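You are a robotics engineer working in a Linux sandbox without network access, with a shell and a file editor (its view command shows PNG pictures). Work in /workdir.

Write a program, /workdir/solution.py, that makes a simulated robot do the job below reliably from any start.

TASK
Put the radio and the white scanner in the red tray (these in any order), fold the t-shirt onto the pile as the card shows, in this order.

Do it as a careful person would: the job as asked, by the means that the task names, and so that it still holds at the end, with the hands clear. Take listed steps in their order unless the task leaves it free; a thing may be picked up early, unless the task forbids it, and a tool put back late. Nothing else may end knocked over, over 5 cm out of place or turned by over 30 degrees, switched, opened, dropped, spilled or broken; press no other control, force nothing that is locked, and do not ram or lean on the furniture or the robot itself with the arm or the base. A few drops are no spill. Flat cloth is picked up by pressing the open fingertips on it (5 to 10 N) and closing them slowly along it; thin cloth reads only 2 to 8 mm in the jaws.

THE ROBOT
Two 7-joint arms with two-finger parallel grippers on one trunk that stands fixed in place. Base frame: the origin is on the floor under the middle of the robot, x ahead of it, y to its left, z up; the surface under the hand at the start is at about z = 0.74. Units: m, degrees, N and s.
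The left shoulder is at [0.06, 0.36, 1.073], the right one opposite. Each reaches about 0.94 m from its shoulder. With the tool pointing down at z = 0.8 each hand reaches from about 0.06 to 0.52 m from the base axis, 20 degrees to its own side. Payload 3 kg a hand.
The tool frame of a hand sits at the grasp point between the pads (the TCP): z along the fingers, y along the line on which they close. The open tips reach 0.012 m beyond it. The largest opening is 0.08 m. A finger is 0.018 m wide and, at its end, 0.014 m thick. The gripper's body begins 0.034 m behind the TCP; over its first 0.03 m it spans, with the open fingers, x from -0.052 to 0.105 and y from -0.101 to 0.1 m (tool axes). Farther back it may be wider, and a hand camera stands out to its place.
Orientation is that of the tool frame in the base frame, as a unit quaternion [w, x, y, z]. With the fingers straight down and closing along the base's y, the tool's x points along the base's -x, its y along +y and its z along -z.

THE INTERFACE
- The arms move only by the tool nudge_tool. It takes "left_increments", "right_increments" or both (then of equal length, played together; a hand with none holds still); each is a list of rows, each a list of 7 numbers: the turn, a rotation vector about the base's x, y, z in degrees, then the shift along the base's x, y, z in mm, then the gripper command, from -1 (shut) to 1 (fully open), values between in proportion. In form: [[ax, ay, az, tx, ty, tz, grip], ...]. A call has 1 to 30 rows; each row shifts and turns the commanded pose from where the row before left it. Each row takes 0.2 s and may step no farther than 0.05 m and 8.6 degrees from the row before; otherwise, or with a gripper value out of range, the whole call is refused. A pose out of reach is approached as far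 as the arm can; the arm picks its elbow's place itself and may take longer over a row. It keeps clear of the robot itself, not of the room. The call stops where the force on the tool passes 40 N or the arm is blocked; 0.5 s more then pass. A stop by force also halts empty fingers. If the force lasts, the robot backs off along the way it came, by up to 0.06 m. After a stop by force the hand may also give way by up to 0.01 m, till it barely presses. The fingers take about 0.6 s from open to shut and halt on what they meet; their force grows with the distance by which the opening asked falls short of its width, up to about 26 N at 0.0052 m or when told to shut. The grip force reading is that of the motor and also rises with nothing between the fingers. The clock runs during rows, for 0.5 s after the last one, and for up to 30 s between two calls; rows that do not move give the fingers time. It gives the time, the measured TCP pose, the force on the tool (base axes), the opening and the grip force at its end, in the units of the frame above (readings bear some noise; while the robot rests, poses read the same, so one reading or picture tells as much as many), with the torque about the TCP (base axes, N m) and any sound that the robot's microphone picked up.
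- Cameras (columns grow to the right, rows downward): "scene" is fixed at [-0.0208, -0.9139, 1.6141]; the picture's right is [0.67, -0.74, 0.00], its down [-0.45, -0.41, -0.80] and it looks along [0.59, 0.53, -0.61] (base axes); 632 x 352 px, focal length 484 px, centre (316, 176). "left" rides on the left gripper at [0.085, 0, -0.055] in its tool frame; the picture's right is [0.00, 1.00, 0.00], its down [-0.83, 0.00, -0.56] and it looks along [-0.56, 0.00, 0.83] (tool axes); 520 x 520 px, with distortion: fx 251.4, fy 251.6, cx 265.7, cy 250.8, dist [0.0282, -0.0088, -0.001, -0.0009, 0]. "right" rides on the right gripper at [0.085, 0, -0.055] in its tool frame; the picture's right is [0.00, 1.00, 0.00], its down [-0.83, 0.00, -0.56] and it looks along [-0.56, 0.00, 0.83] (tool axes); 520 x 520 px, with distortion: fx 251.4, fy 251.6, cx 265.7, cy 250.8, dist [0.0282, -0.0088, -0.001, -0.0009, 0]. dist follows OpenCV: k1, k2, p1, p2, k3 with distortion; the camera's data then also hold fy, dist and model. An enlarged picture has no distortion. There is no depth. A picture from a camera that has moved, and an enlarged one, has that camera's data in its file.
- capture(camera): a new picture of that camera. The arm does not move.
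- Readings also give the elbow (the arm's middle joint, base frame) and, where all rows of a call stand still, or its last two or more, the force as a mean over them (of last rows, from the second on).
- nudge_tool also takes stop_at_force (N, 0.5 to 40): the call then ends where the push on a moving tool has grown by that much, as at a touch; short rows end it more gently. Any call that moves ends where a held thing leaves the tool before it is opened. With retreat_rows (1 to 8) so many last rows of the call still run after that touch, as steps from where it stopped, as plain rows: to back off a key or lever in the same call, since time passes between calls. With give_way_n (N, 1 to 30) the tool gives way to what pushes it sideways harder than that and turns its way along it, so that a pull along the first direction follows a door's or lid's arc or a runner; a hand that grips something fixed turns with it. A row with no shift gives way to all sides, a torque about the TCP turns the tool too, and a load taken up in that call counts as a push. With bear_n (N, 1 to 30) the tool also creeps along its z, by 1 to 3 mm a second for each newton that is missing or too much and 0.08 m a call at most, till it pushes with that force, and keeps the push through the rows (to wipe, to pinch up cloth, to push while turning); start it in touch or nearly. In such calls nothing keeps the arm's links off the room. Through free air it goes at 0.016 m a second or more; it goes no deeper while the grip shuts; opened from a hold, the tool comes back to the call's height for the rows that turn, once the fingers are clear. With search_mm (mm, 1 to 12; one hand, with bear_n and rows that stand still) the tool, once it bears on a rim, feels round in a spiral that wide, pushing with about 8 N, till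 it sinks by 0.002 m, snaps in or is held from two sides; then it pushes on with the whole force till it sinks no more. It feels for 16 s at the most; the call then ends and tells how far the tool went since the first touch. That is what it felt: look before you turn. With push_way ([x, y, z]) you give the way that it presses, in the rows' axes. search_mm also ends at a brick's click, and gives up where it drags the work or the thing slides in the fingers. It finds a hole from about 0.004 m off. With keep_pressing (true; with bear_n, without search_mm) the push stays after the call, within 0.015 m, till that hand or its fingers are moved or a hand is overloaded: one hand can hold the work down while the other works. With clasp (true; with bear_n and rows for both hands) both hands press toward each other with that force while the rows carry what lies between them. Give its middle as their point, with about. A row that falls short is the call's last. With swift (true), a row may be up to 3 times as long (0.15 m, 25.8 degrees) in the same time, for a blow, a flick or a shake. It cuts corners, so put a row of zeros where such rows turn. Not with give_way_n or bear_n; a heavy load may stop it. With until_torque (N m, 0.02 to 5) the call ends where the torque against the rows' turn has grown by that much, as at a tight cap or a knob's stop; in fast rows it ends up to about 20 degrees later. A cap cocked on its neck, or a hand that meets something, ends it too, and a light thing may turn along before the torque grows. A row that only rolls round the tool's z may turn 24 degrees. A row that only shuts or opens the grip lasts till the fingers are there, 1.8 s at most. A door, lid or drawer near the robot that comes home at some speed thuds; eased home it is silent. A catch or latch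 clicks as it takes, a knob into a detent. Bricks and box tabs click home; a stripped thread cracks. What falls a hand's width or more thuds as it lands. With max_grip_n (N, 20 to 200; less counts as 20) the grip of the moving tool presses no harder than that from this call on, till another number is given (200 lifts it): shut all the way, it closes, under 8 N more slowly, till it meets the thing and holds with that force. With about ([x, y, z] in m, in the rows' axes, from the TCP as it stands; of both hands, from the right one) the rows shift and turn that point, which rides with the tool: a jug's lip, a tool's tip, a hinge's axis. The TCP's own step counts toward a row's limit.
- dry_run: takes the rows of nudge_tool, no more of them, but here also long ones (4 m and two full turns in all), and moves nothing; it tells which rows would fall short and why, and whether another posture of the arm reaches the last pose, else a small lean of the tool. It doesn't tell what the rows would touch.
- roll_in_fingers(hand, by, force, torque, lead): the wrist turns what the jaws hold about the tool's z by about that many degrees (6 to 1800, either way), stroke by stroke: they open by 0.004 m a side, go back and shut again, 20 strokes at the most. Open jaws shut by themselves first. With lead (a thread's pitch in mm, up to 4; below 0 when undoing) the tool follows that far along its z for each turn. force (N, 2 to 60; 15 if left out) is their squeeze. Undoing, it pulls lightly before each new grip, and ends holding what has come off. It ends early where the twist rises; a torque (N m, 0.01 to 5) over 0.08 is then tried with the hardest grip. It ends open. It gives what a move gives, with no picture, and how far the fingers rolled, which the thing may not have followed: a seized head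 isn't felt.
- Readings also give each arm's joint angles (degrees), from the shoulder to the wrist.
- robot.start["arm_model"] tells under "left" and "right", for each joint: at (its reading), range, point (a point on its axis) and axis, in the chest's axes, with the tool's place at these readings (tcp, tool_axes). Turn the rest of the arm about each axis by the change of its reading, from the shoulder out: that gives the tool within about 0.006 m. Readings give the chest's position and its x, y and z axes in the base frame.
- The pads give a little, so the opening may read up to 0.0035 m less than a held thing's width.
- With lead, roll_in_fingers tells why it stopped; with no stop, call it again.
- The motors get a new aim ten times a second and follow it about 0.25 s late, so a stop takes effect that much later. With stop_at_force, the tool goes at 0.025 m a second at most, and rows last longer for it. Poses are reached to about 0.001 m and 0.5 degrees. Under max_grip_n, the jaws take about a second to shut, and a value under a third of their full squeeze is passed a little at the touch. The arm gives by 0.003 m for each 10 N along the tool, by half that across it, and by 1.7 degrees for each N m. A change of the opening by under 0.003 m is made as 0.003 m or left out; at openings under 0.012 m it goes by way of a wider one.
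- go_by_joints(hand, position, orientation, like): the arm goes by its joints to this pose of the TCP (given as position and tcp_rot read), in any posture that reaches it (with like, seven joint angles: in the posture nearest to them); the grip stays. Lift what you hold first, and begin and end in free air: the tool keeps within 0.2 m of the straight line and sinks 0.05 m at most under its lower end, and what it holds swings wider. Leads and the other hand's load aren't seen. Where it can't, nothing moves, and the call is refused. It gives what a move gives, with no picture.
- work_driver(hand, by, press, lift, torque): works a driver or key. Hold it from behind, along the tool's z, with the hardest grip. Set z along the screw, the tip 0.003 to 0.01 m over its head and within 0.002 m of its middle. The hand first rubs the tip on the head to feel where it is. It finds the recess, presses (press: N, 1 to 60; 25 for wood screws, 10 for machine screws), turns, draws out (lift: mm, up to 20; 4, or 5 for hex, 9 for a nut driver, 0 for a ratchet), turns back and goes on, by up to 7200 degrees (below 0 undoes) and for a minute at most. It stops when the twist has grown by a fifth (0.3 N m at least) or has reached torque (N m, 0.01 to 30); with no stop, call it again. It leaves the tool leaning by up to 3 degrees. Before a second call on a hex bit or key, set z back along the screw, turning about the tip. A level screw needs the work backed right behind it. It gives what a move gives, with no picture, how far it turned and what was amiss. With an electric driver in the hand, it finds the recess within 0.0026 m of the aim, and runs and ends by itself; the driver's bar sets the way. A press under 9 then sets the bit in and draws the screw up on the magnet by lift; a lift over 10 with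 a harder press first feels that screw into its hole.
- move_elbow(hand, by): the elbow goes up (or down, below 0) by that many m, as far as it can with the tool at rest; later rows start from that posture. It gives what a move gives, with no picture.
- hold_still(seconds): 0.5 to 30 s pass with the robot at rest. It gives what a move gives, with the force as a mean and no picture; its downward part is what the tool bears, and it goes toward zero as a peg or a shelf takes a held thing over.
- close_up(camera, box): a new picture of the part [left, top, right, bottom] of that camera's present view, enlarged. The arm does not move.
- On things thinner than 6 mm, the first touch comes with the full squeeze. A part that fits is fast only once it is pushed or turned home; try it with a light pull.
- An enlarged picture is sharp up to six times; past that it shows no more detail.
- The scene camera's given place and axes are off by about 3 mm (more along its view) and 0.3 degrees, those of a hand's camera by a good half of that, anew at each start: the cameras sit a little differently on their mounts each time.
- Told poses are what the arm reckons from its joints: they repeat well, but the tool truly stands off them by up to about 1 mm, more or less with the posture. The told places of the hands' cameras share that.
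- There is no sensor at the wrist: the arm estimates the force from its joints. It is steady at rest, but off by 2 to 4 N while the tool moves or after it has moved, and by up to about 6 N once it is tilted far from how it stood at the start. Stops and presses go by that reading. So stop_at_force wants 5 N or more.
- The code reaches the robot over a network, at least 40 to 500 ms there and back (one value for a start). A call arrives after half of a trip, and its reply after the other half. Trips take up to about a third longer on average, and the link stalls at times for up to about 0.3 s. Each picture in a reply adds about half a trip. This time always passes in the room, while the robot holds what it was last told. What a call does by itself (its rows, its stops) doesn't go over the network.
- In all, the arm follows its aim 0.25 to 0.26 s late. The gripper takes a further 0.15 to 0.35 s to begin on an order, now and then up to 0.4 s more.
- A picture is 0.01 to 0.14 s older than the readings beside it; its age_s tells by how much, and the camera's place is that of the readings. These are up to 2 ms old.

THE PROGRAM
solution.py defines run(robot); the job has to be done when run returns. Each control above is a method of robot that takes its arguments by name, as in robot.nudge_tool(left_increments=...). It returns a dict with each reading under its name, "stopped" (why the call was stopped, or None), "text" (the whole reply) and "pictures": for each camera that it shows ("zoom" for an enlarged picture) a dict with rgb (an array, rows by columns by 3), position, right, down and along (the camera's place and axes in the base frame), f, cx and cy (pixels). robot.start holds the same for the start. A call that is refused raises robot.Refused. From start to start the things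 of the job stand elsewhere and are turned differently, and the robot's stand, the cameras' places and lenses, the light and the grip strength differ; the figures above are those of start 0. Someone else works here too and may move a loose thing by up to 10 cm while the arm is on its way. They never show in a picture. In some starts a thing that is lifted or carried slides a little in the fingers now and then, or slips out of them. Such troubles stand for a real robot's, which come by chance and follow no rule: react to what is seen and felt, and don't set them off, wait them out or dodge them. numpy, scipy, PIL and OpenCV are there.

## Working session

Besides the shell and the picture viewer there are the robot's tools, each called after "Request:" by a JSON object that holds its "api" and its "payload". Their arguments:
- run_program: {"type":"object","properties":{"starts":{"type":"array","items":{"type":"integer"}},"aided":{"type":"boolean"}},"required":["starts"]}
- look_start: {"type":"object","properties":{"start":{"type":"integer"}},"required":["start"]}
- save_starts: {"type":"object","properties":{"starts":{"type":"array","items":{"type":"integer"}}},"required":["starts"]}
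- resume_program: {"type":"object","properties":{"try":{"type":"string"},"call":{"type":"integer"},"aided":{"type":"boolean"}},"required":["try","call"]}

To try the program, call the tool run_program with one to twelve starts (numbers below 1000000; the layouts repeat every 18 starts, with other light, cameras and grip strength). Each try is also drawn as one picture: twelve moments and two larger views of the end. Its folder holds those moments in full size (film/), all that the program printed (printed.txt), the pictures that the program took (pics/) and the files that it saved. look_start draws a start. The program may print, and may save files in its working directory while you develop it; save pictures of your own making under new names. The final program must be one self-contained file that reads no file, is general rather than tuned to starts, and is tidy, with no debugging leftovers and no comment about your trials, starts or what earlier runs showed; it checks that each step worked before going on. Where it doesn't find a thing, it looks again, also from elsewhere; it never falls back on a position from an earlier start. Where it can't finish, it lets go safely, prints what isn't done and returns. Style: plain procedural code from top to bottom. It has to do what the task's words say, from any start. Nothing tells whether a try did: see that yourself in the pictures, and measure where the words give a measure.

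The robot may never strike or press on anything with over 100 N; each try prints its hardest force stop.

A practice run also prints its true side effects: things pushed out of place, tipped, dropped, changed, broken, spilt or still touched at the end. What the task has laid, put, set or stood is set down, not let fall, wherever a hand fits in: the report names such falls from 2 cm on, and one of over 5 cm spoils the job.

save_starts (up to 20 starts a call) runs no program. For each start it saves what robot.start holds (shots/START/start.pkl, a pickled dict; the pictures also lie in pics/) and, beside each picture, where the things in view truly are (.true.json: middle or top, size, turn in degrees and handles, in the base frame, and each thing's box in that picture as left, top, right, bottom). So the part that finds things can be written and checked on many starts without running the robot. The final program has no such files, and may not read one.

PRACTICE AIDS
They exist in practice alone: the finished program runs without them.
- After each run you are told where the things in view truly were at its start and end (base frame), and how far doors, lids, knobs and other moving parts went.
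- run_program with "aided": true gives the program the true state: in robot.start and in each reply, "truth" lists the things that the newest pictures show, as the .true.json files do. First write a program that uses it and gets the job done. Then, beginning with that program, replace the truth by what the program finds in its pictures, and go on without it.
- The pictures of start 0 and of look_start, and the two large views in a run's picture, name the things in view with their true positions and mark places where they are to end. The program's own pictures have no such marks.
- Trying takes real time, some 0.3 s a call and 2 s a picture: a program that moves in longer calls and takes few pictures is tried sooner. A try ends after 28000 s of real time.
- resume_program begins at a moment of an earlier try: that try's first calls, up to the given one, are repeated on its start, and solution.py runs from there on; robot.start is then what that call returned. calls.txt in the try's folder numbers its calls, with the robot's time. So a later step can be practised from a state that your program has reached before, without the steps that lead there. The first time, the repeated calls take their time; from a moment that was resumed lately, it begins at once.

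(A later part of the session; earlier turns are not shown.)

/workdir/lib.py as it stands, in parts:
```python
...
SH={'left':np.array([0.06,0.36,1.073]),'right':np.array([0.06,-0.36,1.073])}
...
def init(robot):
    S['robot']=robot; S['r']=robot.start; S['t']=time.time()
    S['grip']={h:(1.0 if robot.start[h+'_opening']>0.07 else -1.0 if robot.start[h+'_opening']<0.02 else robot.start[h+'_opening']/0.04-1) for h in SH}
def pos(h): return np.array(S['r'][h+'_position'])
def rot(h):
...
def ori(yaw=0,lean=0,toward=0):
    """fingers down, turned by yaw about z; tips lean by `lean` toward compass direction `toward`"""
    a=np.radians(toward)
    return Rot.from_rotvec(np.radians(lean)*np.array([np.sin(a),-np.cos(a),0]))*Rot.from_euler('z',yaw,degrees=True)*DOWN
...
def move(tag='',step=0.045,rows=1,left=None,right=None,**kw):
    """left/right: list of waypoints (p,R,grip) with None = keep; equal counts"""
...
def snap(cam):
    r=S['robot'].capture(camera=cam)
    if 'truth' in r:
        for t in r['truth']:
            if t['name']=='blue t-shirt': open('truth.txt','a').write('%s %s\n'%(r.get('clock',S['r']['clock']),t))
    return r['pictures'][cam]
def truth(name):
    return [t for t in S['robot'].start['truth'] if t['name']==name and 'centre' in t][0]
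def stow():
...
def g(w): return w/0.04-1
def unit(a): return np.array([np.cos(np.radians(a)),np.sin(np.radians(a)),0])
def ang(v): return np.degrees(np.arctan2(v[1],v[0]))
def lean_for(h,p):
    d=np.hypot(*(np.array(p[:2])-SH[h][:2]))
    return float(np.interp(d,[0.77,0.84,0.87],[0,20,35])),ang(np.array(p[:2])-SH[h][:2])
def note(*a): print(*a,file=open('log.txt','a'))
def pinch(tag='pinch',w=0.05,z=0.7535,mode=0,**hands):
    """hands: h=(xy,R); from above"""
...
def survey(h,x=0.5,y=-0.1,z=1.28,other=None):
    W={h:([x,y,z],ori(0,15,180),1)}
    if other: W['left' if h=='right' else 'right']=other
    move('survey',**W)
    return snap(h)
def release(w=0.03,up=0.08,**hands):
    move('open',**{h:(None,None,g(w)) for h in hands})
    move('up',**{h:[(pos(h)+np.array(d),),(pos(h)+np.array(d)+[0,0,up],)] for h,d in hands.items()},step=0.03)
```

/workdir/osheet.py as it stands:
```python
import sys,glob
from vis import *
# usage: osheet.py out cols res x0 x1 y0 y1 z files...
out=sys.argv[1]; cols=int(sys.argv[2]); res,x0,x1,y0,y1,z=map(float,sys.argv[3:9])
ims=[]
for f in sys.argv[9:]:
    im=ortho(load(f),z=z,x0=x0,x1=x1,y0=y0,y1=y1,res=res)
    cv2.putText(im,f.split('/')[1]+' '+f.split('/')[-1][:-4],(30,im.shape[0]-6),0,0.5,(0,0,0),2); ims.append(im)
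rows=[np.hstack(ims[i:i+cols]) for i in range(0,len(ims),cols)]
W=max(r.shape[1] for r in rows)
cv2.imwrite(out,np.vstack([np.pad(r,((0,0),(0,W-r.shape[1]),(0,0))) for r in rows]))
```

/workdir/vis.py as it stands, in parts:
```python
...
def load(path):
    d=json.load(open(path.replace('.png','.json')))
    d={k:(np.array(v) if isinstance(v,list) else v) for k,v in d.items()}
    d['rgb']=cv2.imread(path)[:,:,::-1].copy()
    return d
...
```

View /workdir/tmp/a.png

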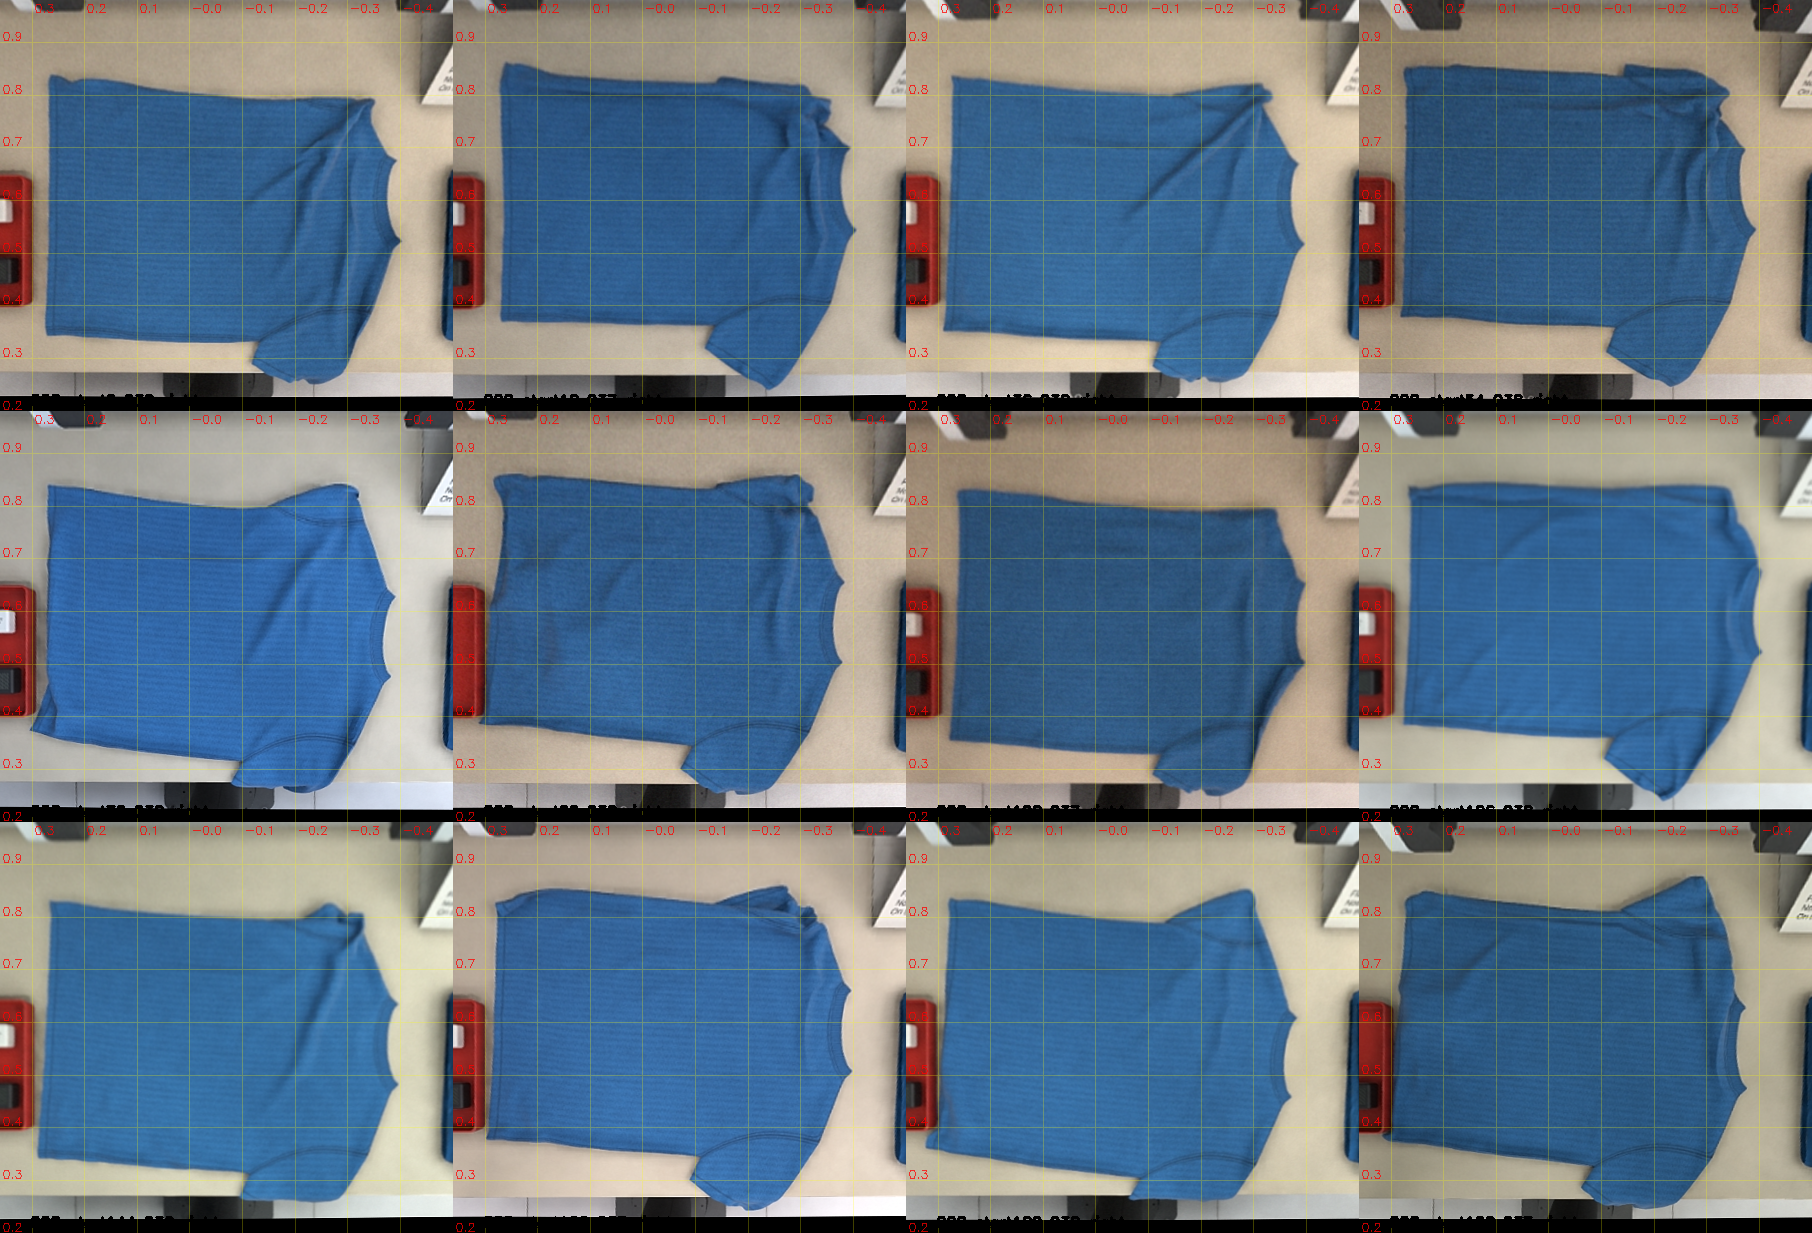

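```bash
cd /workdir
cat > see.py <<'E'
RES=0.002
def project(pic,P):
    d=np.asarray(P,float)-pic['position']
    z=d@pic['along']; zz=np.maximum(z,0.01); x=d@pic['right']/zz; y=d@pic['down']/zz
    if pic.get('dist') is not None:
        k1,k2,p1,p2,k3=pic['dist']; r2=np.minimum(x*x+y*y,2.5); gain=1+k1*r2+k2*r2**2+k3*r2**3
        x,y=x*gain+2*p1*x*y+p2*(r2+2*x*x), y*gain+p1*(r2+2*y*y)+2*p2*x*y
    return np.stack([np.where(z>0.01,pic['f']*x+pic['cx'],-1e4),pic.get('fy',pic['f'])*y+pic['cy']],-1)
GRID=np.stack(np.meshgrid(np.arange(0.1,1.15,RES),np.arange(-1.05,0.75,RES),indexing='ij'),-1)
def top_view(pic,z):
    uv=project(pic,np.dstack([GRID,np.full(GRID.shape[:2],z)])).astype(np.float32)
    return cv2.remap(np.asarray(pic['rgb'],np.float32),uv[...,0],uv[...,1],cv2.INTER_LINEAR)
def blue(pic,z,near):
    im=cv2.GaussianBlur(top_view(pic,z),(0,0),0.8)
    m=((im[...,2]-im[...,0])/(im[...,2]+im[...,0]+10)>0.17).astype(np.uint8)
    m=cv2.morphologyEx(m,cv2.MORPH_OPEN,np.ones((3,3),np.uint8))
    n,lab,st,_=cv2.connectedComponentsWithStats(m)
    blobs=[GRID[lab==i] for i in range(1,n) if st[i,4]*RES**2>0.01]
    return min(blobs,key=lambda b:np.linalg.norm(b-near,axis=1).min())
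def u2(a): return np.array([np.cos(np.radians(a)),np.sin(np.radians(a))])
def profile(pts,out):
    """outermost points toward `out` (deg): arrays of (across, outward)"""
    o=pts@u2(out); a=pts@u2(out+90); k=np.floor(a/0.004).astype(int); k0=k.min()
    top=np.full(k.max()-k0+1,-9.0); np.maximum.at(top,k-k0,o)
    ok=top>-9
    return (np.arange(len(top))[ok]+k0+0.5)*0.004,top[ok]+RES/2
def edge(pts,out,lo=0.15,hi=0.85):
    """straight line through the outline on the side `out`: (outward angle, offset)"""
    from scipy.stats import theilslopes
    a,o=profile(pts,out); s=(a-a[0])/(a[-1]-a[0]); m=(s>=lo)&(s<=hi)
    k=theilslopes(o[m],a[m])[0]; b=np.median(o[m]-k*a[m])
    return out-np.degrees(np.arctan(k)),b/np.hypot(1,k)
def meet(e1,e2,d1=0,d2=0):
    return np.linalg.solve([u2(e1[0]),u2(e2[0])],[e1[1]-d1,e2[1]-d2])
E
cat > exp.py <<'E'
import os, itertools
def P(xy,z): return [xy[0],xy[1],z]
def arc(p,q,R0,R1,high=0.85,angles=(45,80,110,140,165),end=0.768):
    p,q=np.array(p[:2]),np.array(q[:2]); c=(p+q)/2; r=np.linalg.norm(q-p)/2
    sl=Slerp([0,180],Rot.concatenate([R0,R1]))
    W=[(P(c+(p-c)*np.cos(np.radians(t)),0.757+high*r*np.sin(np.radians(t))+0.008*t/180),sl(t)) for t in angles]
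    return W+[(P(q,end),R1)]
def look(x,y,z,near,h='right',zz=0.743):
    other=([0.45,0.45,1.15],ori(0),1)
    return blue(survey(h,x=x,y=y,z=z,other=other),zz,near)
def run(robot):
    init(robot)
    k=(int(os.getcwd().split('start')[-1])//18)%12
    close,nclose,wc=list(itertools.product(('v','u'),('v','u'),(0.03,0.05,0.07)))[k]
    note(close,nclose,wc)
    stow()
    sh=truth('blue t-shirt'); tray=truth('red tray')['centre']
    xe=tray[0]-0.245; dy=tray[1]-0.37
    pile=blue(survey('right',x=xe+0.33,y=-0.62+dy,z=1.2,other=([0.45,0.42,1.0],ori(0),g(0.05))),0.772,[xe+0.225,-0.62+dy])
    pe=[edge(pile,t) for t in (0,90,180,270)]; note('pile',np.round(pe,4))
    H=np.array(sh['own_corners'][1]); T=np.array(sh['own_corners'][2])
    a=ang(T-H)-33.6
    Ra=Rot.from_euler('z',a,degrees=True)
    pS=T+Ra.apply([0.062,-0.058,0]); uS=0.114; vS=0.255 if close=='v' else 0.27
    pH=H+0.03*unit(a+45)+0.017*unit(a-45); uH,vH=0.65,0.223
    l,t=lean_for('right',pS)
    if close=='v': RS=ori(a+25,l,a+25); yawS=-90; zS=0.7535
    else: RS=ori(a+130,min(l,12),t); yawS=0; zS=0.758
    move('park',right=([pS[0]-0.05,pS[1]-0.05,0.95],RS,g(0.05)))
    pinch(right=(pS,RS),z=zS)
    RH=ori(min(a+45,ang(pH-SH['left'])+100))
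    move('carryS',right=[(pos('right')+[0,0,0.08],),([T[0]-0.05,T[1]-0.44,1.04],ori(yawS+30))],left=[(None,),([0.4,0.1,0.92],RH)])
    pinch(left=(pH,RH))
    yH=0.25+dy-0.03; yS=yH-(uH-uS)-0.005; dv=vS-vH
    xn=max(0.345,xe+0.07); xc=xn+0.24; xf=xc+0.14
    x0=xe-0.02
    move('lift',left=[(pos('left')+[0,0.02,0.1],),([xe+0.12,yH-0.12,1.1],ori(-45)),([x0,yH,1.40],ori(-90)),([x0,yH,1.28],)],
         right=[(pos('right')+[0,0,0.03],),([xe+0.25,yS-0.05,1.25],),([x0+0.03,yS,1.40+dv],ori(yawS)),([x0+0.03,yS,1.28+dv],)])
    RL=ori(-90,30,0); RR=ori(yawS,30,0)
    xH=xc+vH; xS=xc+vS
    move('lay',left=[([xH-0.24,yH,1.0],),([xH-0.025,yH,0.85],RL)]+arc([xH,yH],[2*xf-xH,yH],RL,ori(-90,20,0),angles=(80,110,140,165)),
         right=[([xS-0.24,yS,1.0],),([xS-0.025,yS,0.85],RR)]+arc([xS,yS],[2*xf-xS,yS],RR,ori(yawS,20,0),angles=(80,110,140,165)),step=0.035)
    snap('scene')
    release(left=[-0.02,0,0.005],right=[-0.02,0,0.005])
    # near fold
    W=0.28
    pts=look(0.6,-0.1+dy,1.28,[xc,dy-0.1])
    far=edge(pts,0); b=far[0]
    side=edge(pts,b+180,0.05,0.45); hem=edge(pts,b+90,0.6,0.95)
    pH=meet(side,hem,0.017,0.03)
    ac,o=profile(pts,b-90); rS=0.125; vs=far[1]-W-rS
    pS=vs*u2(b)+(np.interp(vs,ac,o)-(0.022 if nclose=='v' else 0.017))*u2(b-90)
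    note('far',far,'side',side,'hem',hem,pH,pS)
    mirror=lambda p:p+2*(far[1]-W-p@u2(b))*u2(b)
    yawS=b-90 if nclose=='v' else b-20
    RH=ori(b-90); RS=ori(yawS)
    move('over',left=(P(pH+[0.05,0],0.9),RH,g(0.05)),right=(P(pS+[0.05,0],0.9),RS,g(0.05)))
    pinch(left=(pH,RH),right=(pS,RS))
    move('nearfold',left=arc(pH,mirror(pH),RH,ori(b-90,20,180)),right=arc(pS,mirror(pS),RS,ori(yawS,20,180),end=0.772),step=0.03)
    snap('scene')
    release(left=[0.02,0,0.005],right=[0.02,0,0.005])
    # hem fold
    pts=look(0.62,-0.1+dy,1.28,[xc,dy-0.1],zz=0.745)
    far=edge(pts,0); near=edge(pts,180); b=(far[0]+near[0]-180)/2
    hem=edge(pts,b+90); top=(pts@u2(b+90)).min()
    pL=meet(far,hem,0.035,0.015); pR=meet(near,hem,0.035,0.015)
    note('strip',far,near,hem,top,pL,pR)
    RL=ori(b-180); RR=ori(b)
    move('over',left=[([0.55,0.35+dy,1.0],ori(-90),g(0.045)),(P(pL,0.88),RL)],right=[([0.5,-0.1+dy,1.0],RR,g(0.045)),(P(pR-[0,0.25],0.92),)])
    pinch(left=(pL,RL),w=0.045,z=0.755)
    RL=ori(b-180,25,-90); RR1=ori(b,20,90)
    move('lean',left=[(P(pL,0.775),),(P(pL,0.785),RL)],right=[(None,),(P(pR-[0,0.02],0.83),ori(b,8,90))])
    pinch(right=(pR,ori(b,8,90)),w=0.045,z=0.758)
    e=u2(b+90); L=pL@e-top; D=0.26
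    d1=D-0.11; d2=D-L+0.22
    move('drag',left=[(P(pL,0.84),),(P(pL+e*d1*0.5,0.98),),(P(pL+e*d1,1.03),)],right=[(P(pR,0.84),RR1),(P(pR+e*d1*0.5,0.98),),(P(pR+e*d1,1.03),)],step=0.03)
    snap('scene')
    move('back',left=[(P(pL+e*(d1-0.2),1.04),),(P(pL+e*d2,0.97),)],right=[(P(pR+e*(d1-0.2),1.04),),(P(pR+e*d2,0.97),)],step=0.035)
    snap('left'); snap('right')
    r=robot.capture(camera='scene'); neck=np.array([t for t in r['truth'] if t['name']=='blue t-shirt'][0]['neck'][:2])
    d3=(neck@e-0.018)+0.025-pL@e
    note('neck',neck,d3)
    RL2=ori(b-180,*lean_for('left',pL+e*d3))
    move('land',left=[(P(pL+e*(d3+0.06),0.86),),(P(pL+e*d3,0.78),RL2)],right=[(P(pR+e*(d3+0.06),0.86),),(P(pR+e*d3,0.78),)],step=0.03)
    snap('scene')
    release(left=[0,-0.02,0.005],right=[0,-0.02,0.005])
    move('clear',left=([0.6,0.2,1.0],ori(-90)),right=([0.5,-0.2,1.0],))
    # carry
    pts=look(0.65,0.0+dy,1.2,[xc,dy],zz=0.75)
    far=edge(pts,0); near=edge(pts,180); b=(far[0]+near[0]-180)/2
    fo=edge(pts,b+90); co=edge(pts,b-90)
    note('packet',far,near,fo,co)
    ins=wc/2-0.008
    pF=(meet(far,fo,0,ins)+meet(near,fo,0,ins))/2
    R=ori(b); e=u2(b+90)
    move('over',right=(P(pF,0.88),R,g(wc)))
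    pinch(right=(pF,R),w=wc,z=0.756)
    snap('scene')
    move('raise',right=[(P(pF-e*0.03,0.88),),(P(pF-e*0.15,1.05),),(P(pF-e*0.25,1.18),)],step=0.03)
    snap('scene')
    c=(pe[0][0]+pe[2][0]-180+pe[1][0]-90+pe[3][0]-270)/4; f=u2(c)
    q=(meet(pe[2],pe[1])+meet(pe[2],pe[3]))/2
    move('swing',right=(P(q+f*0.38,1.18),ori(c-90)),step=0.03)
    snap('scene')
    move('place',right=[(P(q+f*0.37,1.13),),(P(q+f*0.22,1.03),ori(c-90,10,c)),(P(q+f*0.08,0.90),ori(c-90,20,c)),(P(q+f*0.005,0.81),)],step=0.025)
    snap('scene')
    release(w=0.04,right=[-0.03,0,0.01])
    survey('right',x=xe+0.33,y=-0.62+dy,z=1.2)
    snap('scene')
E
cat lib.py see.py exp.py > solution.py
python3 - <<'E'
import sys,glob; sys.path.insert(0,'.')
exec(open('lib.py').read()); exec(open('see.py').read())
from vis import load
for k in (144,162,180):
    pic=load(sorted(glob.glob(f'runs/008_start{k}/pics/*_right.png'))[-1])
    t=time.time(); pts=blue(pic,0.742,[0.58,-0.1]); far=edge(pts,0,0.4,0.95); b=far[0]
    side=edge(pts,b+180,0.05,0.45); hem=edge(pts,b+90,0.6,0.95)
    print(time.time()-t,far,side,hem,meet(side,hem),meet(far,hem),(pts@u2(hem[0])).min())
E
```

```text
0.6866297721862793 (np.float64(-4.969740728110308), np.float64(0.8002410811702286)) (np.float64(175.2370713486489), np.float64(-0.3190582583001104)) (np.float64(86.11589744783402), np.float64(0.31229077269717553)) [0.34429638 0.28963392] [0.82560485 0.25695576] -0.35858515543139585
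0.061270952224731445 (np.float64(-4.763641690726182), np.float64(0.8352714363689171)) (np.float64(174.5566536961696), np.float64(-0.35109999113763884)) (np.float64(89.9836205641264), np.float64(0.2871826857368573)) [0.38004608 0.28707405] [0.86207802 0.28693625] -0.39385533110891013
0.05374479293823242 (np.float64(-7.450249068656188), np.float64(0.7917970607260223)) (np.float64(171.40594928222467), np.float64(-0.3077335563627946)) (np.float64(86.42235985657733), np.float64(0.32561354403300896)) [0.35715916 0.30391873] [0.83437989 0.27408152] -0.33757701173482957
```

Request:
{"api": "run_program", "payload": {"starts": [0,18,36,54,72,90,108,126,144,162,180,198], "aided": true}}

```text
start 0: the program ran to its end; ended at 176 s after 77 calls; force stops 0; side effects: none; picture: runs/009_start0/film.png
truly, at the start (base frame, m): radio middle [0.536, 0.11, 0.753], turned 100.0 degrees; red tray top [0.52, 0.37, 0.744], turned -90.0 degrees; white scanner middle [0.646, 0.198, 0.751], turned 91.0 degrees; blue t-shirt middle [0.598, -0.207, 0.762], its own corners (two of the hem, then the upper outer ends) [[0.565, -0.283, 0.743], [0.381, -0.166, 0.742], [0.73, 0.066, 0.748], [0.513, -0.348, 0.741]], the middle of its top edge [0.802, -0.24, 0.742], 37% lying open; red tray middle [0.52, 0.37, 0.755], turned -90.0 degrees
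truly, at the end (base frame, m): radio middle [0.467, 0.369, 0.757], turned 90.0 degrees; red tray top [0.52, 0.37, 0.744], turned -90.0 degrees; white scanner middle [0.577, 0.356, 0.755], turned 96.0 degrees; blue t-shirt middle [0.579, -0.63, 0.8], its own corners (two of the hem, then the upper outer ends) [[0.673, -0.598, 0.801], [0.613, -0.621, 0.781], [0.72, -0.715, 0.773], [0.686, -0.49, 0.748]], the middle of its top edge [0.707, -0.586, 0.746], 25% lying open; red tray middle [0.52, 0.37, 0.755], turned -90.0 degrees; folded blue t-shirt middle [0.5, -0.624, 0.769], turned -90.0 degrees

start 18: the program ran to its end; ended at 171 s after 77 calls; force stops 0; side effects: none; picture: runs/009_start18/film.png
truly, at the start (base frame, m): radio middle [0.536, 0.11, 0.753], turned 100.0 degrees; red tray top [0.52, 0.37, 0.744], turned -90.0 degrees; white scanner middle [0.646, 0.198, 0.751], turned 91.0 degrees; blue t-shirt middle [0.598, -0.207, 0.762], its own corners (two of the hem, then the upper outer ends) [[0.565, -0.283, 0.743], [0.381, -0.166, 0.742], [0.73, 0.066, 0.748], [0.513, -0.348, 0.741]], the middle of its top edge [0.802, -0.24, 0.742], 37% lying open; red tray middle [0.52, 0.37, 0.755], turned -90.0 degrees
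truly, at the end (base frame, m): radio middle [0.465, 0.369, 0.757], turned 90.0 degrees; red tray top [0.52, 0.37, 0.744], turned -90.0 degrees; white scanner middle [0.573, 0.369, 0.755], turned 91.0 degrees; blue t-shirt middle [0.522, -0.626, 0.801], its own corners (two of the hem, then the upper outer ends) [[0.643, -0.584, 0.781], [0.598, -0.682, 0.781], [0.694, -0.706, 0.781], [0.637, -0.528, 0.79]], the middle of its top edge [0.623, -0.604, 0.795], 24% lying open; red tray middle [0.52, 0.37, 0.755], turned -90.0 degrees; folded blue t-shirt middle [0.5, -0.624, 0.769], turned -90.0 degrees

start 36: the program ran to its end; ended at 168 s after 77 calls; force stops 0; side effects: none; picture: runs/009_start36/film.png
truly, at the start (base frame, m): radio middle [0.536, 0.11, 0.753], turned 100.0 degrees; red tray top [0.52, 0.37, 0.744], turned -90.0 degrees; white scanner middle [0.646, 0.198, 0.751], turned 91.0 degrees; blue t-shirt middle [0.598, -0.207, 0.762], its own corners (two of the hem, then the upper outer ends) [[0.565, -0.283, 0.743], [0.381, -0.166, 0.742], [0.73, 0.066, 0.748], [0.513, -0.348, 0.741]], the middle of its top edge [0.802, -0.24, 0.742], 37% lying open; red tray middle [0.52, 0.37, 0.755], turned -90.0 degrees
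truly, at the end (base frame, m): radio middle [0.465, 0.369, 0.757], turned 91.0 degrees; red tray top [0.52, 0.37, 0.744], turned -90.0 degrees; white scanner middle [0.574, 0.369, 0.755], turned 90.0 degrees; blue t-shirt middle [0.522, -0.637, 0.804], its own corners (two of the hem, then the upper outer ends) [[0.617, -0.552, 0.787], [0.601, -0.678, 0.781], [0.689, -0.712, 0.763], [0.698, -0.564, 0.779]], the middle of its top edge [0.616, -0.614, 0.781], 24% lying open; red tray middle [0.52, 0.37, 0.755], turned -90.0 degrees; folded blue t-shirt middle [0.5, -0.624, 0.769], turned -90.0 degrees

start 54: the program ran to its end; ended at 157 s after 77 calls; force stops 2, the hardest at 51 N; side effects: cs radio was dropped, not set down; radio was let fall 9 cm into its place; picture: runs/009_start54/film.png
truly, at the start (base frame, m): radio middle [0.536, 0.109, 0.753], turned 100.0 degrees; red tray top [0.52, 0.37, 0.744], turned -90.0 degrees; white scanner middle [0.646, 0.198, 0.751], turned 91.0 degrees; blue t-shirt middle [0.598, -0.207, 0.762], its own corners (two of the hem, then the upper outer ends) [[0.565, -0.284, 0.743], [0.381, -0.167, 0.742], [0.73, 0.066, 0.748], [0.513, -0.348, 0.741]], the middle of its top edge [0.802, -0.241, 0.742], 37% lying open; red tray middle [0.52, 0.37, 0.755], turned -90.0 degrees
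truly, at the end (base frame, m): radio middle [0.507, 0.197, 0.753], turned 81.0 degrees; white scanner middle [0.575, 0.371, 0.755], turned 90.0 degrees; blue t-shirt middle [0.638, 0.029, 0.757], its own corners (two of the hem, then the upper outer ends) [[0.733, 0.211, 0.754], [0.67, -0.071, 0.808], [0.727, -0.068, 0.762], [0.511, -0.066, 0.76]], the middle of its top edge [0.622, -0.181, 0.742], 27% lying open; red tray middle [0.52, 0.37, 0.755], turned -90.0 degrees; folded blue t-shirt middle [0.499, -0.624, 0.769], turned -90.0 degrees

start 72: the program crashed; ended at 111 s after 47 calls; force stops 0; side effects: cs tee is still touched; picture: runs/009_start72/film.png
truly, at the start (base frame, m): radio middle [0.536, 0.109, 0.753], turned 100.0 degrees; red tray top [0.52, 0.37, 0.744], turned -90.0 degrees; white scanner middle [0.646, 0.198, 0.751], turned 91.0 degrees; blue t-shirt middle [0.598, -0.207, 0.762], its own corners (two of the hem, then the upper outer ends) [[0.565, -0.284, 0.743], [0.381, -0.167, 0.742], [0.73, 0.066, 0.748], [0.513, -0.348, 0.741]], the middle of its top edge [0.802, -0.241, 0.742], 37% lying open; red tray middle [0.52, 0.37, 0.755], turned -90.0 degrees
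truly, at the end (base frame, m): radio middle [0.465, 0.37, 0.757], turned 90.0 degrees; red tray top [0.52, 0.37, 0.744], turned -90.0 degrees; white scanner middle [0.574, 0.371, 0.755], turned 90.0 degrees; blue t-shirt middle [0.585, -0.1, 0.749], its own corners (two of the hem, then the upper outer ends) [[0.386, 0.177, 0.755], [0.609, 0.248, 0.756], [0.682, -0.302, 0.769], [0.478, -0.29, 0.759]], the middle of its top edge [0.573, -0.397, 0.742], 49% lying open; red tray middle [0.52, 0.37, 0.755], turned -90.0 degrees
Traceback (most recent call last):
  File "solution.py", line 200, in run
    pinch(right=(pR,ori(b,8,90)),w=0.045,z=0.758)
    ~~~~~^^^^^^^^^^^^^^^^^^^^^^^^^^^^^^^^^^^^^^^^
  File "solution.py", line 80, in pinch
    play({h:[([p[0],p[1],z+0.002],R,g(w)),([p[0],p[1],z],R,g(w))] for h,(p,R) in hands.items()},tag+' press')
    ~~~~^^^^^^^^^^^^^^^^^^^^^^^^^^^^^^^^^^^^^^^^^^^^^^^^^^^^^^^^^^^^^^^^^^^^^^^^^^^^^^^^^^^^^^^^^^^^^^^^^^^^^
  File "solution.py", line 31, in play
    S['r']=S['robot'].nudge_tool(**args,**kw); log(tag)
           ~~~~~~~~~~~~~~~~~~~~~^^^^^^^^^^^^^
Refused: row 1 steps farther than a row can; nothing moved

start 90: the program ran to its end; ended at 157 s after 77 calls; force stops 0; side effects: none; picture: runs/009_start90/film.png
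truly, at the start (base frame, m): radio middle [0.536, 0.109, 0.753], turned 100.0 degrees; red tray top [0.52, 0.37, 0.744], turned -90.0 degrees; white scanner middle [0.646, 0.198, 0.751], turned 91.0 degrees; blue t-shirt middle [0.598, -0.207, 0.762], its own corners (two of the hem, then the upper outer ends) [[0.565, -0.284, 0.743], [0.381, -0.167, 0.742], [0.73, 0.066, 0.748], [0.513, -0.348, 0.741]], the middle of its top edge [0.802, -0.241, 0.742], 37% lying open; red tray middle [0.52, 0.37, 0.755], turned -90.0 degrees
truly, at the end (base frame, m): radio middle [0.465, 0.371, 0.757], turned 90.0 degrees; red tray top [0.52, 0.37, 0.744], turned -90.0 degrees; white scanner middle [0.575, 0.369, 0.755], turned 90.0 degrees; blue t-shirt middle [0.515, -0.615, 0.799], its own corners (two of the hem, then the upper outer ends) [[0.681, -0.575, 0.781], [0.568, -0.636, 0.781], [0.655, -0.69, 0.791], [0.676, -0.477, 0.744]], the middle of its top edge [0.615, -0.594, 0.786], 24% lying open; red tray middle [0.52, 0.37, 0.755], turned -90.0 degrees; folded blue t-shirt middle [0.499, -0.624, 0.769], turned -90.0 degrees

start 108: the program crashed; ended at 105 s after 47 calls; force stops 0; side effects: cs tee is still touched; picture: runs/009_start108/film.png
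truly, at the start (base frame, m): radio middle [0.536, 0.109, 0.753], turned 100.0 degrees; red tray top [0.52, 0.37, 0.744], turned -90.0 degrees; white scanner middle [0.646, 0.198, 0.751], turned 91.0 degrees; blue t-shirt middle [0.598, -0.207, 0.762], its own corners (two of the hem, then the upper outer ends) [[0.565, -0.284, 0.743], [0.381, -0.167, 0.742], [0.73, 0.066, 0.748], [0.513, -0.348, 0.741]], the middle of its top edge [0.802, -0.241, 0.742], 37% lying open; red tray middle [0.52, 0.37, 0.755], turned -90.0 degrees
truly, at the end (base frame, m): radio middle [0.464, 0.37, 0.757], turned 89.0 degrees; red tray top [0.52, 0.37, 0.744], turned -90.0 degrees; white scanner middle [0.64, 0.198, 0.751], turned 97.0 degrees; blue t-shirt middle [0.57, -0.104, 0.75], its own corners (two of the hem, then the upper outer ends) [[0.533, 0.246, 0.757], [0.669, 0.25, 0.793], [0.645, -0.31, 0.752], [0.481, -0.308, 0.752]], the middle of its top edge [0.562, -0.405, 0.742], 53% lying open; red tray middle [0.52, 0.37, 0.755], turned -90.0 degrees
Traceback (most recent call last):
  File "solution.py", line 200, in run
    pinch(right=(pR,ori(b,8,90)),w=0.045,z=0.758)
    ~~~~~^^^^^^^^^^^^^^^^^^^^^^^^^^^^^^^^^^^^^^^^
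  File "solution.py", line 80, in pinch
    play({h:[([p[0],p[1],z+0.002],R,g(w)),([p[0],p[1],z],R,g(w))] for h,(p,R) in hands.items()},tag+' press')
    ~~~~^^^^^^^^^^^^^^^^^^^^^^^^^^^^^^^^^^^^^^^^^^^^^^^^^^^^^^^^^^^^^^^^^^^^^^^^^^^^^^^^^^^^^^^^^^^^^^^^^^^^^
  File "solution.py", line 31, in play
    S['r']=S['robot'].nudge_tool(**args,**kw); log(tag)
           ~~~~~~~~~~~~~~~~~~~~~^^^^^^^^^^^^^
Refused: row 1 steps farther than a row can; nothing moved

start 126: the program ran to its end; ended at 179 s after 77 calls; force stops 0; side effects: none; picture: runs/009_start126/film.png
truly, at the start (base frame, m): radio middle [0.536, 0.11, 0.753], turned 100.0 degrees; red tray top [0.52, 0.37, 0.744], turned -90.0 degrees; white scanner middle [0.646, 0.198, 0.751], turned 91.0 degrees; blue t-shirt middle [0.598, -0.207, 0.762], its own corners (two of the hem, then the upper outer ends) [[0.565, -0.283, 0.743], [0.381, -0.166, 0.742], [0.73, 0.066, 0.748], [0.513, -0.348, 0.741]], the middle of its top edge [0.802, -0.24, 0.742], 37% lying open; red tray middle [0.52, 0.37, 0.755], turned -90.0 degrees
truly, at the end (base frame, m): radio middle [0.465, 0.368, 0.757], turned 90.0 degrees; red tray top [0.52, 0.37, 0.744], turned -90.0 degrees; white scanner middle [0.575, 0.37, 0.755], turned 90.0 degrees; blue t-shirt middle [0.521, -0.636, 0.803], its own corners (two of the hem, then the upper outer ends) [[0.611, -0.576, 0.784], [0.596, -0.649, 0.78], [0.695, -0.731, 0.765], [0.584, -0.526, 0.792]], the middle of its top edge [0.616, -0.61, 0.783], 23% lying open; red tray middle [0.52, 0.37, 0.755], turned -90.0 degrees; folded blue t-shirt middle [0.5, -0.624, 0.769], turned -90.0 degrees

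start 144: the program ran to its end; ended at 155 s after 77 calls; force stops 0; side effects: none; picture: runs/009_start144/film.png
truly, at the start (base frame, m): radio middle [0.536, 0.109, 0.753], turned 100.0 degrees; red tray top [0.52, 0.37, 0.744], turned -90.0 degrees; white scanner middle [0.646, 0.198, 0.751], turned 91.0 degrees; blue t-shirt middle [0.598, -0.207, 0.762], its own corners (two of the hem, then the upper outer ends) [[0.565, -0.284, 0.743], [0.381, -0.167, 0.742], [0.73, 0.066, 0.748], [0.513, -0.348, 0.741]], the middle of its top edge [0.802, -0.241, 0.742], 37% lying open; red tray middle [0.52, 0.37, 0.755], turned -90.0 degrees
truly, at the end (base frame, m): radio middle [0.464, 0.371, 0.757], turned 90.0 degrees; red tray top [0.52, 0.37, 0.744], turned -90.0 degrees; white scanner middle [0.575, 0.37, 0.755], turned 90.0 degrees; blue t-shirt middle [0.561, -0.574, 0.791], its own corners (two of the hem, then the upper outer ends) [[0.427, -0.645, 0.842], [0.656, -0.675, 0.781], [0.716, -0.443, 0.757], [0.591, -0.576, 0.78]], the middle of its top edge [0.643, -0.435, 0.742], 26% lying open; red tray middle [0.52, 0.37, 0.755], turned -90.0 degrees; folded blue t-shirt middle [0.499, -0.624, 0.769], turned -90.0 degrees

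start 162: the program ran to its end; ended at 145 s after 77 calls; force stops 0; side effects: none; picture: runs/009_start162/film.png
truly, at the start (base frame, m): radio middle [0.536, 0.11, 0.753], turned 100.0 degrees; red tray top [0.52, 0.37, 0.744], turned -90.0 degrees; white scanner middle [0.646, 0.198, 0.751], turned 91.0 degrees; blue t-shirt middle [0.598, -0.207, 0.762], its own corners (two of the hem, then the upper outer ends) [[0.565, -0.283, 0.743], [0.381, -0.166, 0.742], [0.73, 0.066, 0.748], [0.513, -0.348, 0.741]], the middle of its top edge [0.802, -0.24, 0.742], 37% lying open; red tray middle [0.52, 0.37, 0.755], turned -90.0 degrees
truly, at the end (base frame, m): blue t-shirt middle [0.537, -0.621, 0.804], its own corners (two of the hem, then the upper outer ends) [[0.644, -0.593, 0.81], [0.644, -0.664, 0.78], [0.693, -0.678, 0.779], [0.66, -0.51, 0.776]], the middle of its top edge [0.629, -0.607, 0.799], 21% lying open; red tray middle [0.52, 0.37, 0.755], turned -90.0 degrees; folded blue t-shirt middle [0.5, -0.624, 0.769], turned -90.0 degrees

start 180: the program ran to its end; ended at 154 s after 77 calls; force stops 0; side effects: none; picture: runs/009_start180/film.png
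truly, at the start (base frame, m): radio middle [0.536, 0.11, 0.753], turned 100.0 degrees; red tray top [0.52, 0.37, 0.744], turned -90.0 degrees; white scanner middle [0.646, 0.198, 0.751], turned 91.0 degrees; blue t-shirt middle [0.598, -0.207, 0.762], its own corners (two of the hem, then the upper outer ends) [[0.565, -0.283, 0.743], [0.381, -0.166, 0.742], [0.73, 0.066, 0.748], [0.513, -0.348, 0.741]], the middle of its top edge [0.802, -0.24, 0.742], 37% lying open; red tray middle [0.52, 0.37, 0.755], turned -90.0 degrees
truly, at the end (base frame, m): radio middle [0.464, 0.37, 0.757], turned 90.0 degrees; red tray top [0.52, 0.37, 0.744], turned -90.0 degrees; white scanner middle [0.575, 0.369, 0.755], turned 90.0 degrees; blue t-shirt middle [0.624, -0.474, 0.777], its own corners (two of the hem, then the upper outer ends) [[0.344, -0.567, 0.781], [0.679, -0.574, 0.78], [0.757, -0.269, 0.758], [0.593, -0.462, 0.741]], the middle of its top edge [0.643, -0.259, 0.742], 31% lying open; red tray middle [0.52, 0.37, 0.755], turned -90.0 degrees; folded blue t-shirt middle [0.5, -0.624, 0.769], turned -90.0 degrees

start 198: the program ran to its end; ended at 156 s after 77 calls; force stops 0; side effects: none; picture: runs/009_start198/film.png
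truly, at the start (base frame, m): radio middle [0.536, 0.109, 0.753], turned 100.0 degrees; red tray top [0.52, 0.37, 0.744], turned -90.0 degrees; white scanner middle [0.646, 0.198, 0.751], turned 91.0 degrees; blue t-shirt middle [0.598, -0.207, 0.762], its own corners (two of the hem, then the upper outer ends) [[0.565, -0.284, 0.743], [0.381, -0.167, 0.742], [0.73, 0.066, 0.748], [0.513, -0.348, 0.741]], the middle of its top edge [0.802, -0.241, 0.742], 37% lying open; red tray middle [0.52, 0.37, 0.755], turned -90.0 degrees
truly, at the end (base frame, m): radio middle [0.465, 0.37, 0.757], turned 90.0 degrees; red tray top [0.52, 0.37, 0.744], turned -90.0 degrees; white scanner middle [0.575, 0.371, 0.755], turned 90.0 degrees; blue t-shirt middle [0.475, -0.637, 0.801], its own corners (two of the hem, then the upper outer ends) [[0.615, -0.597, 0.782], [0.593, -0.727, 0.781], [0.66, -0.73, 0.788], [0.525, -0.537, 0.802]], the middle of its top edge [0.578, -0.625, 0.783], 23% lying open; red tray middle [0.52, 0.37, 0.755], turned -90.0 degrees; folded blue t-shirt middle [0.499, -0.624, 0.769], turned -90.0 degrees
```

```bash
cd /workdir; ls runs/009_start18/pics | grep png; cat > stage.py <<'E'
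import sys,glob,subprocess
# stage.py run idx cam out cols res x0 x1 y0 y1 z [starts...]
run,idx,cam,out=sys.argv[1:5]; rest=sys.argv[5:12]; starts=sys.argv[12:]
ds=[f'runs/{run}_start{k}' for k in starts] or sorted(glob.glob(f'runs/{run}_start*'),key=lambda s:int(s.split('start')[-1]))
F=[]
for d in ds:
    f=sorted(glob.glob(f'{d}/pics/*_{cam}.png'))
    if len(f)>int(idx)>=-len(f): F.append(f[int(idx)])
subprocess.run(['python3','osheet.py',out,*rest,*F])
E
sed -i 's/(30,im.shape\[0\]-6),0,0.5,(0,0,0),2/(30,im.shape[0]-6),0,0.45,(0,255,0),1/' osheet.py
python3 stage.py 009 2 right tmp/a.png 4 0.0019 0.25 0.85 -0.5 0.36 0.742; python3 stage.py 009 3 right tmp/b.png 4 0.0019 0.3 0.85 -0.5 0.36 0.745;  grep -h "^pile" runs/009_start*/log.txt -A3 | head -12
```

```text
000_left.png
000_right.png
000_scene.png
018_right.png
035_scene.png
040_right.png
048_scene.png
053_right.png
066_scene.png
068_left.png
069_right.png
070_scene.png
073_scene.png
079_right.png
085_scene.png
087_scene.png
089_scene.png
091_scene.png
095_right.png
096_scene.png
pile [[  0.       0.667 ]
 [ 90.      -0.485 ]
 [180.      -0.321 ]
 [268.6028   0.7485]]
--
pile [[  0.       0.665 ]
 [ 90.      -0.489 ]
 [180.      -0.323 ]
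 [268.8767   0.7493]]
--
pile [[  0.       0.665 ]
 [ 90.      -0.489 ]
```

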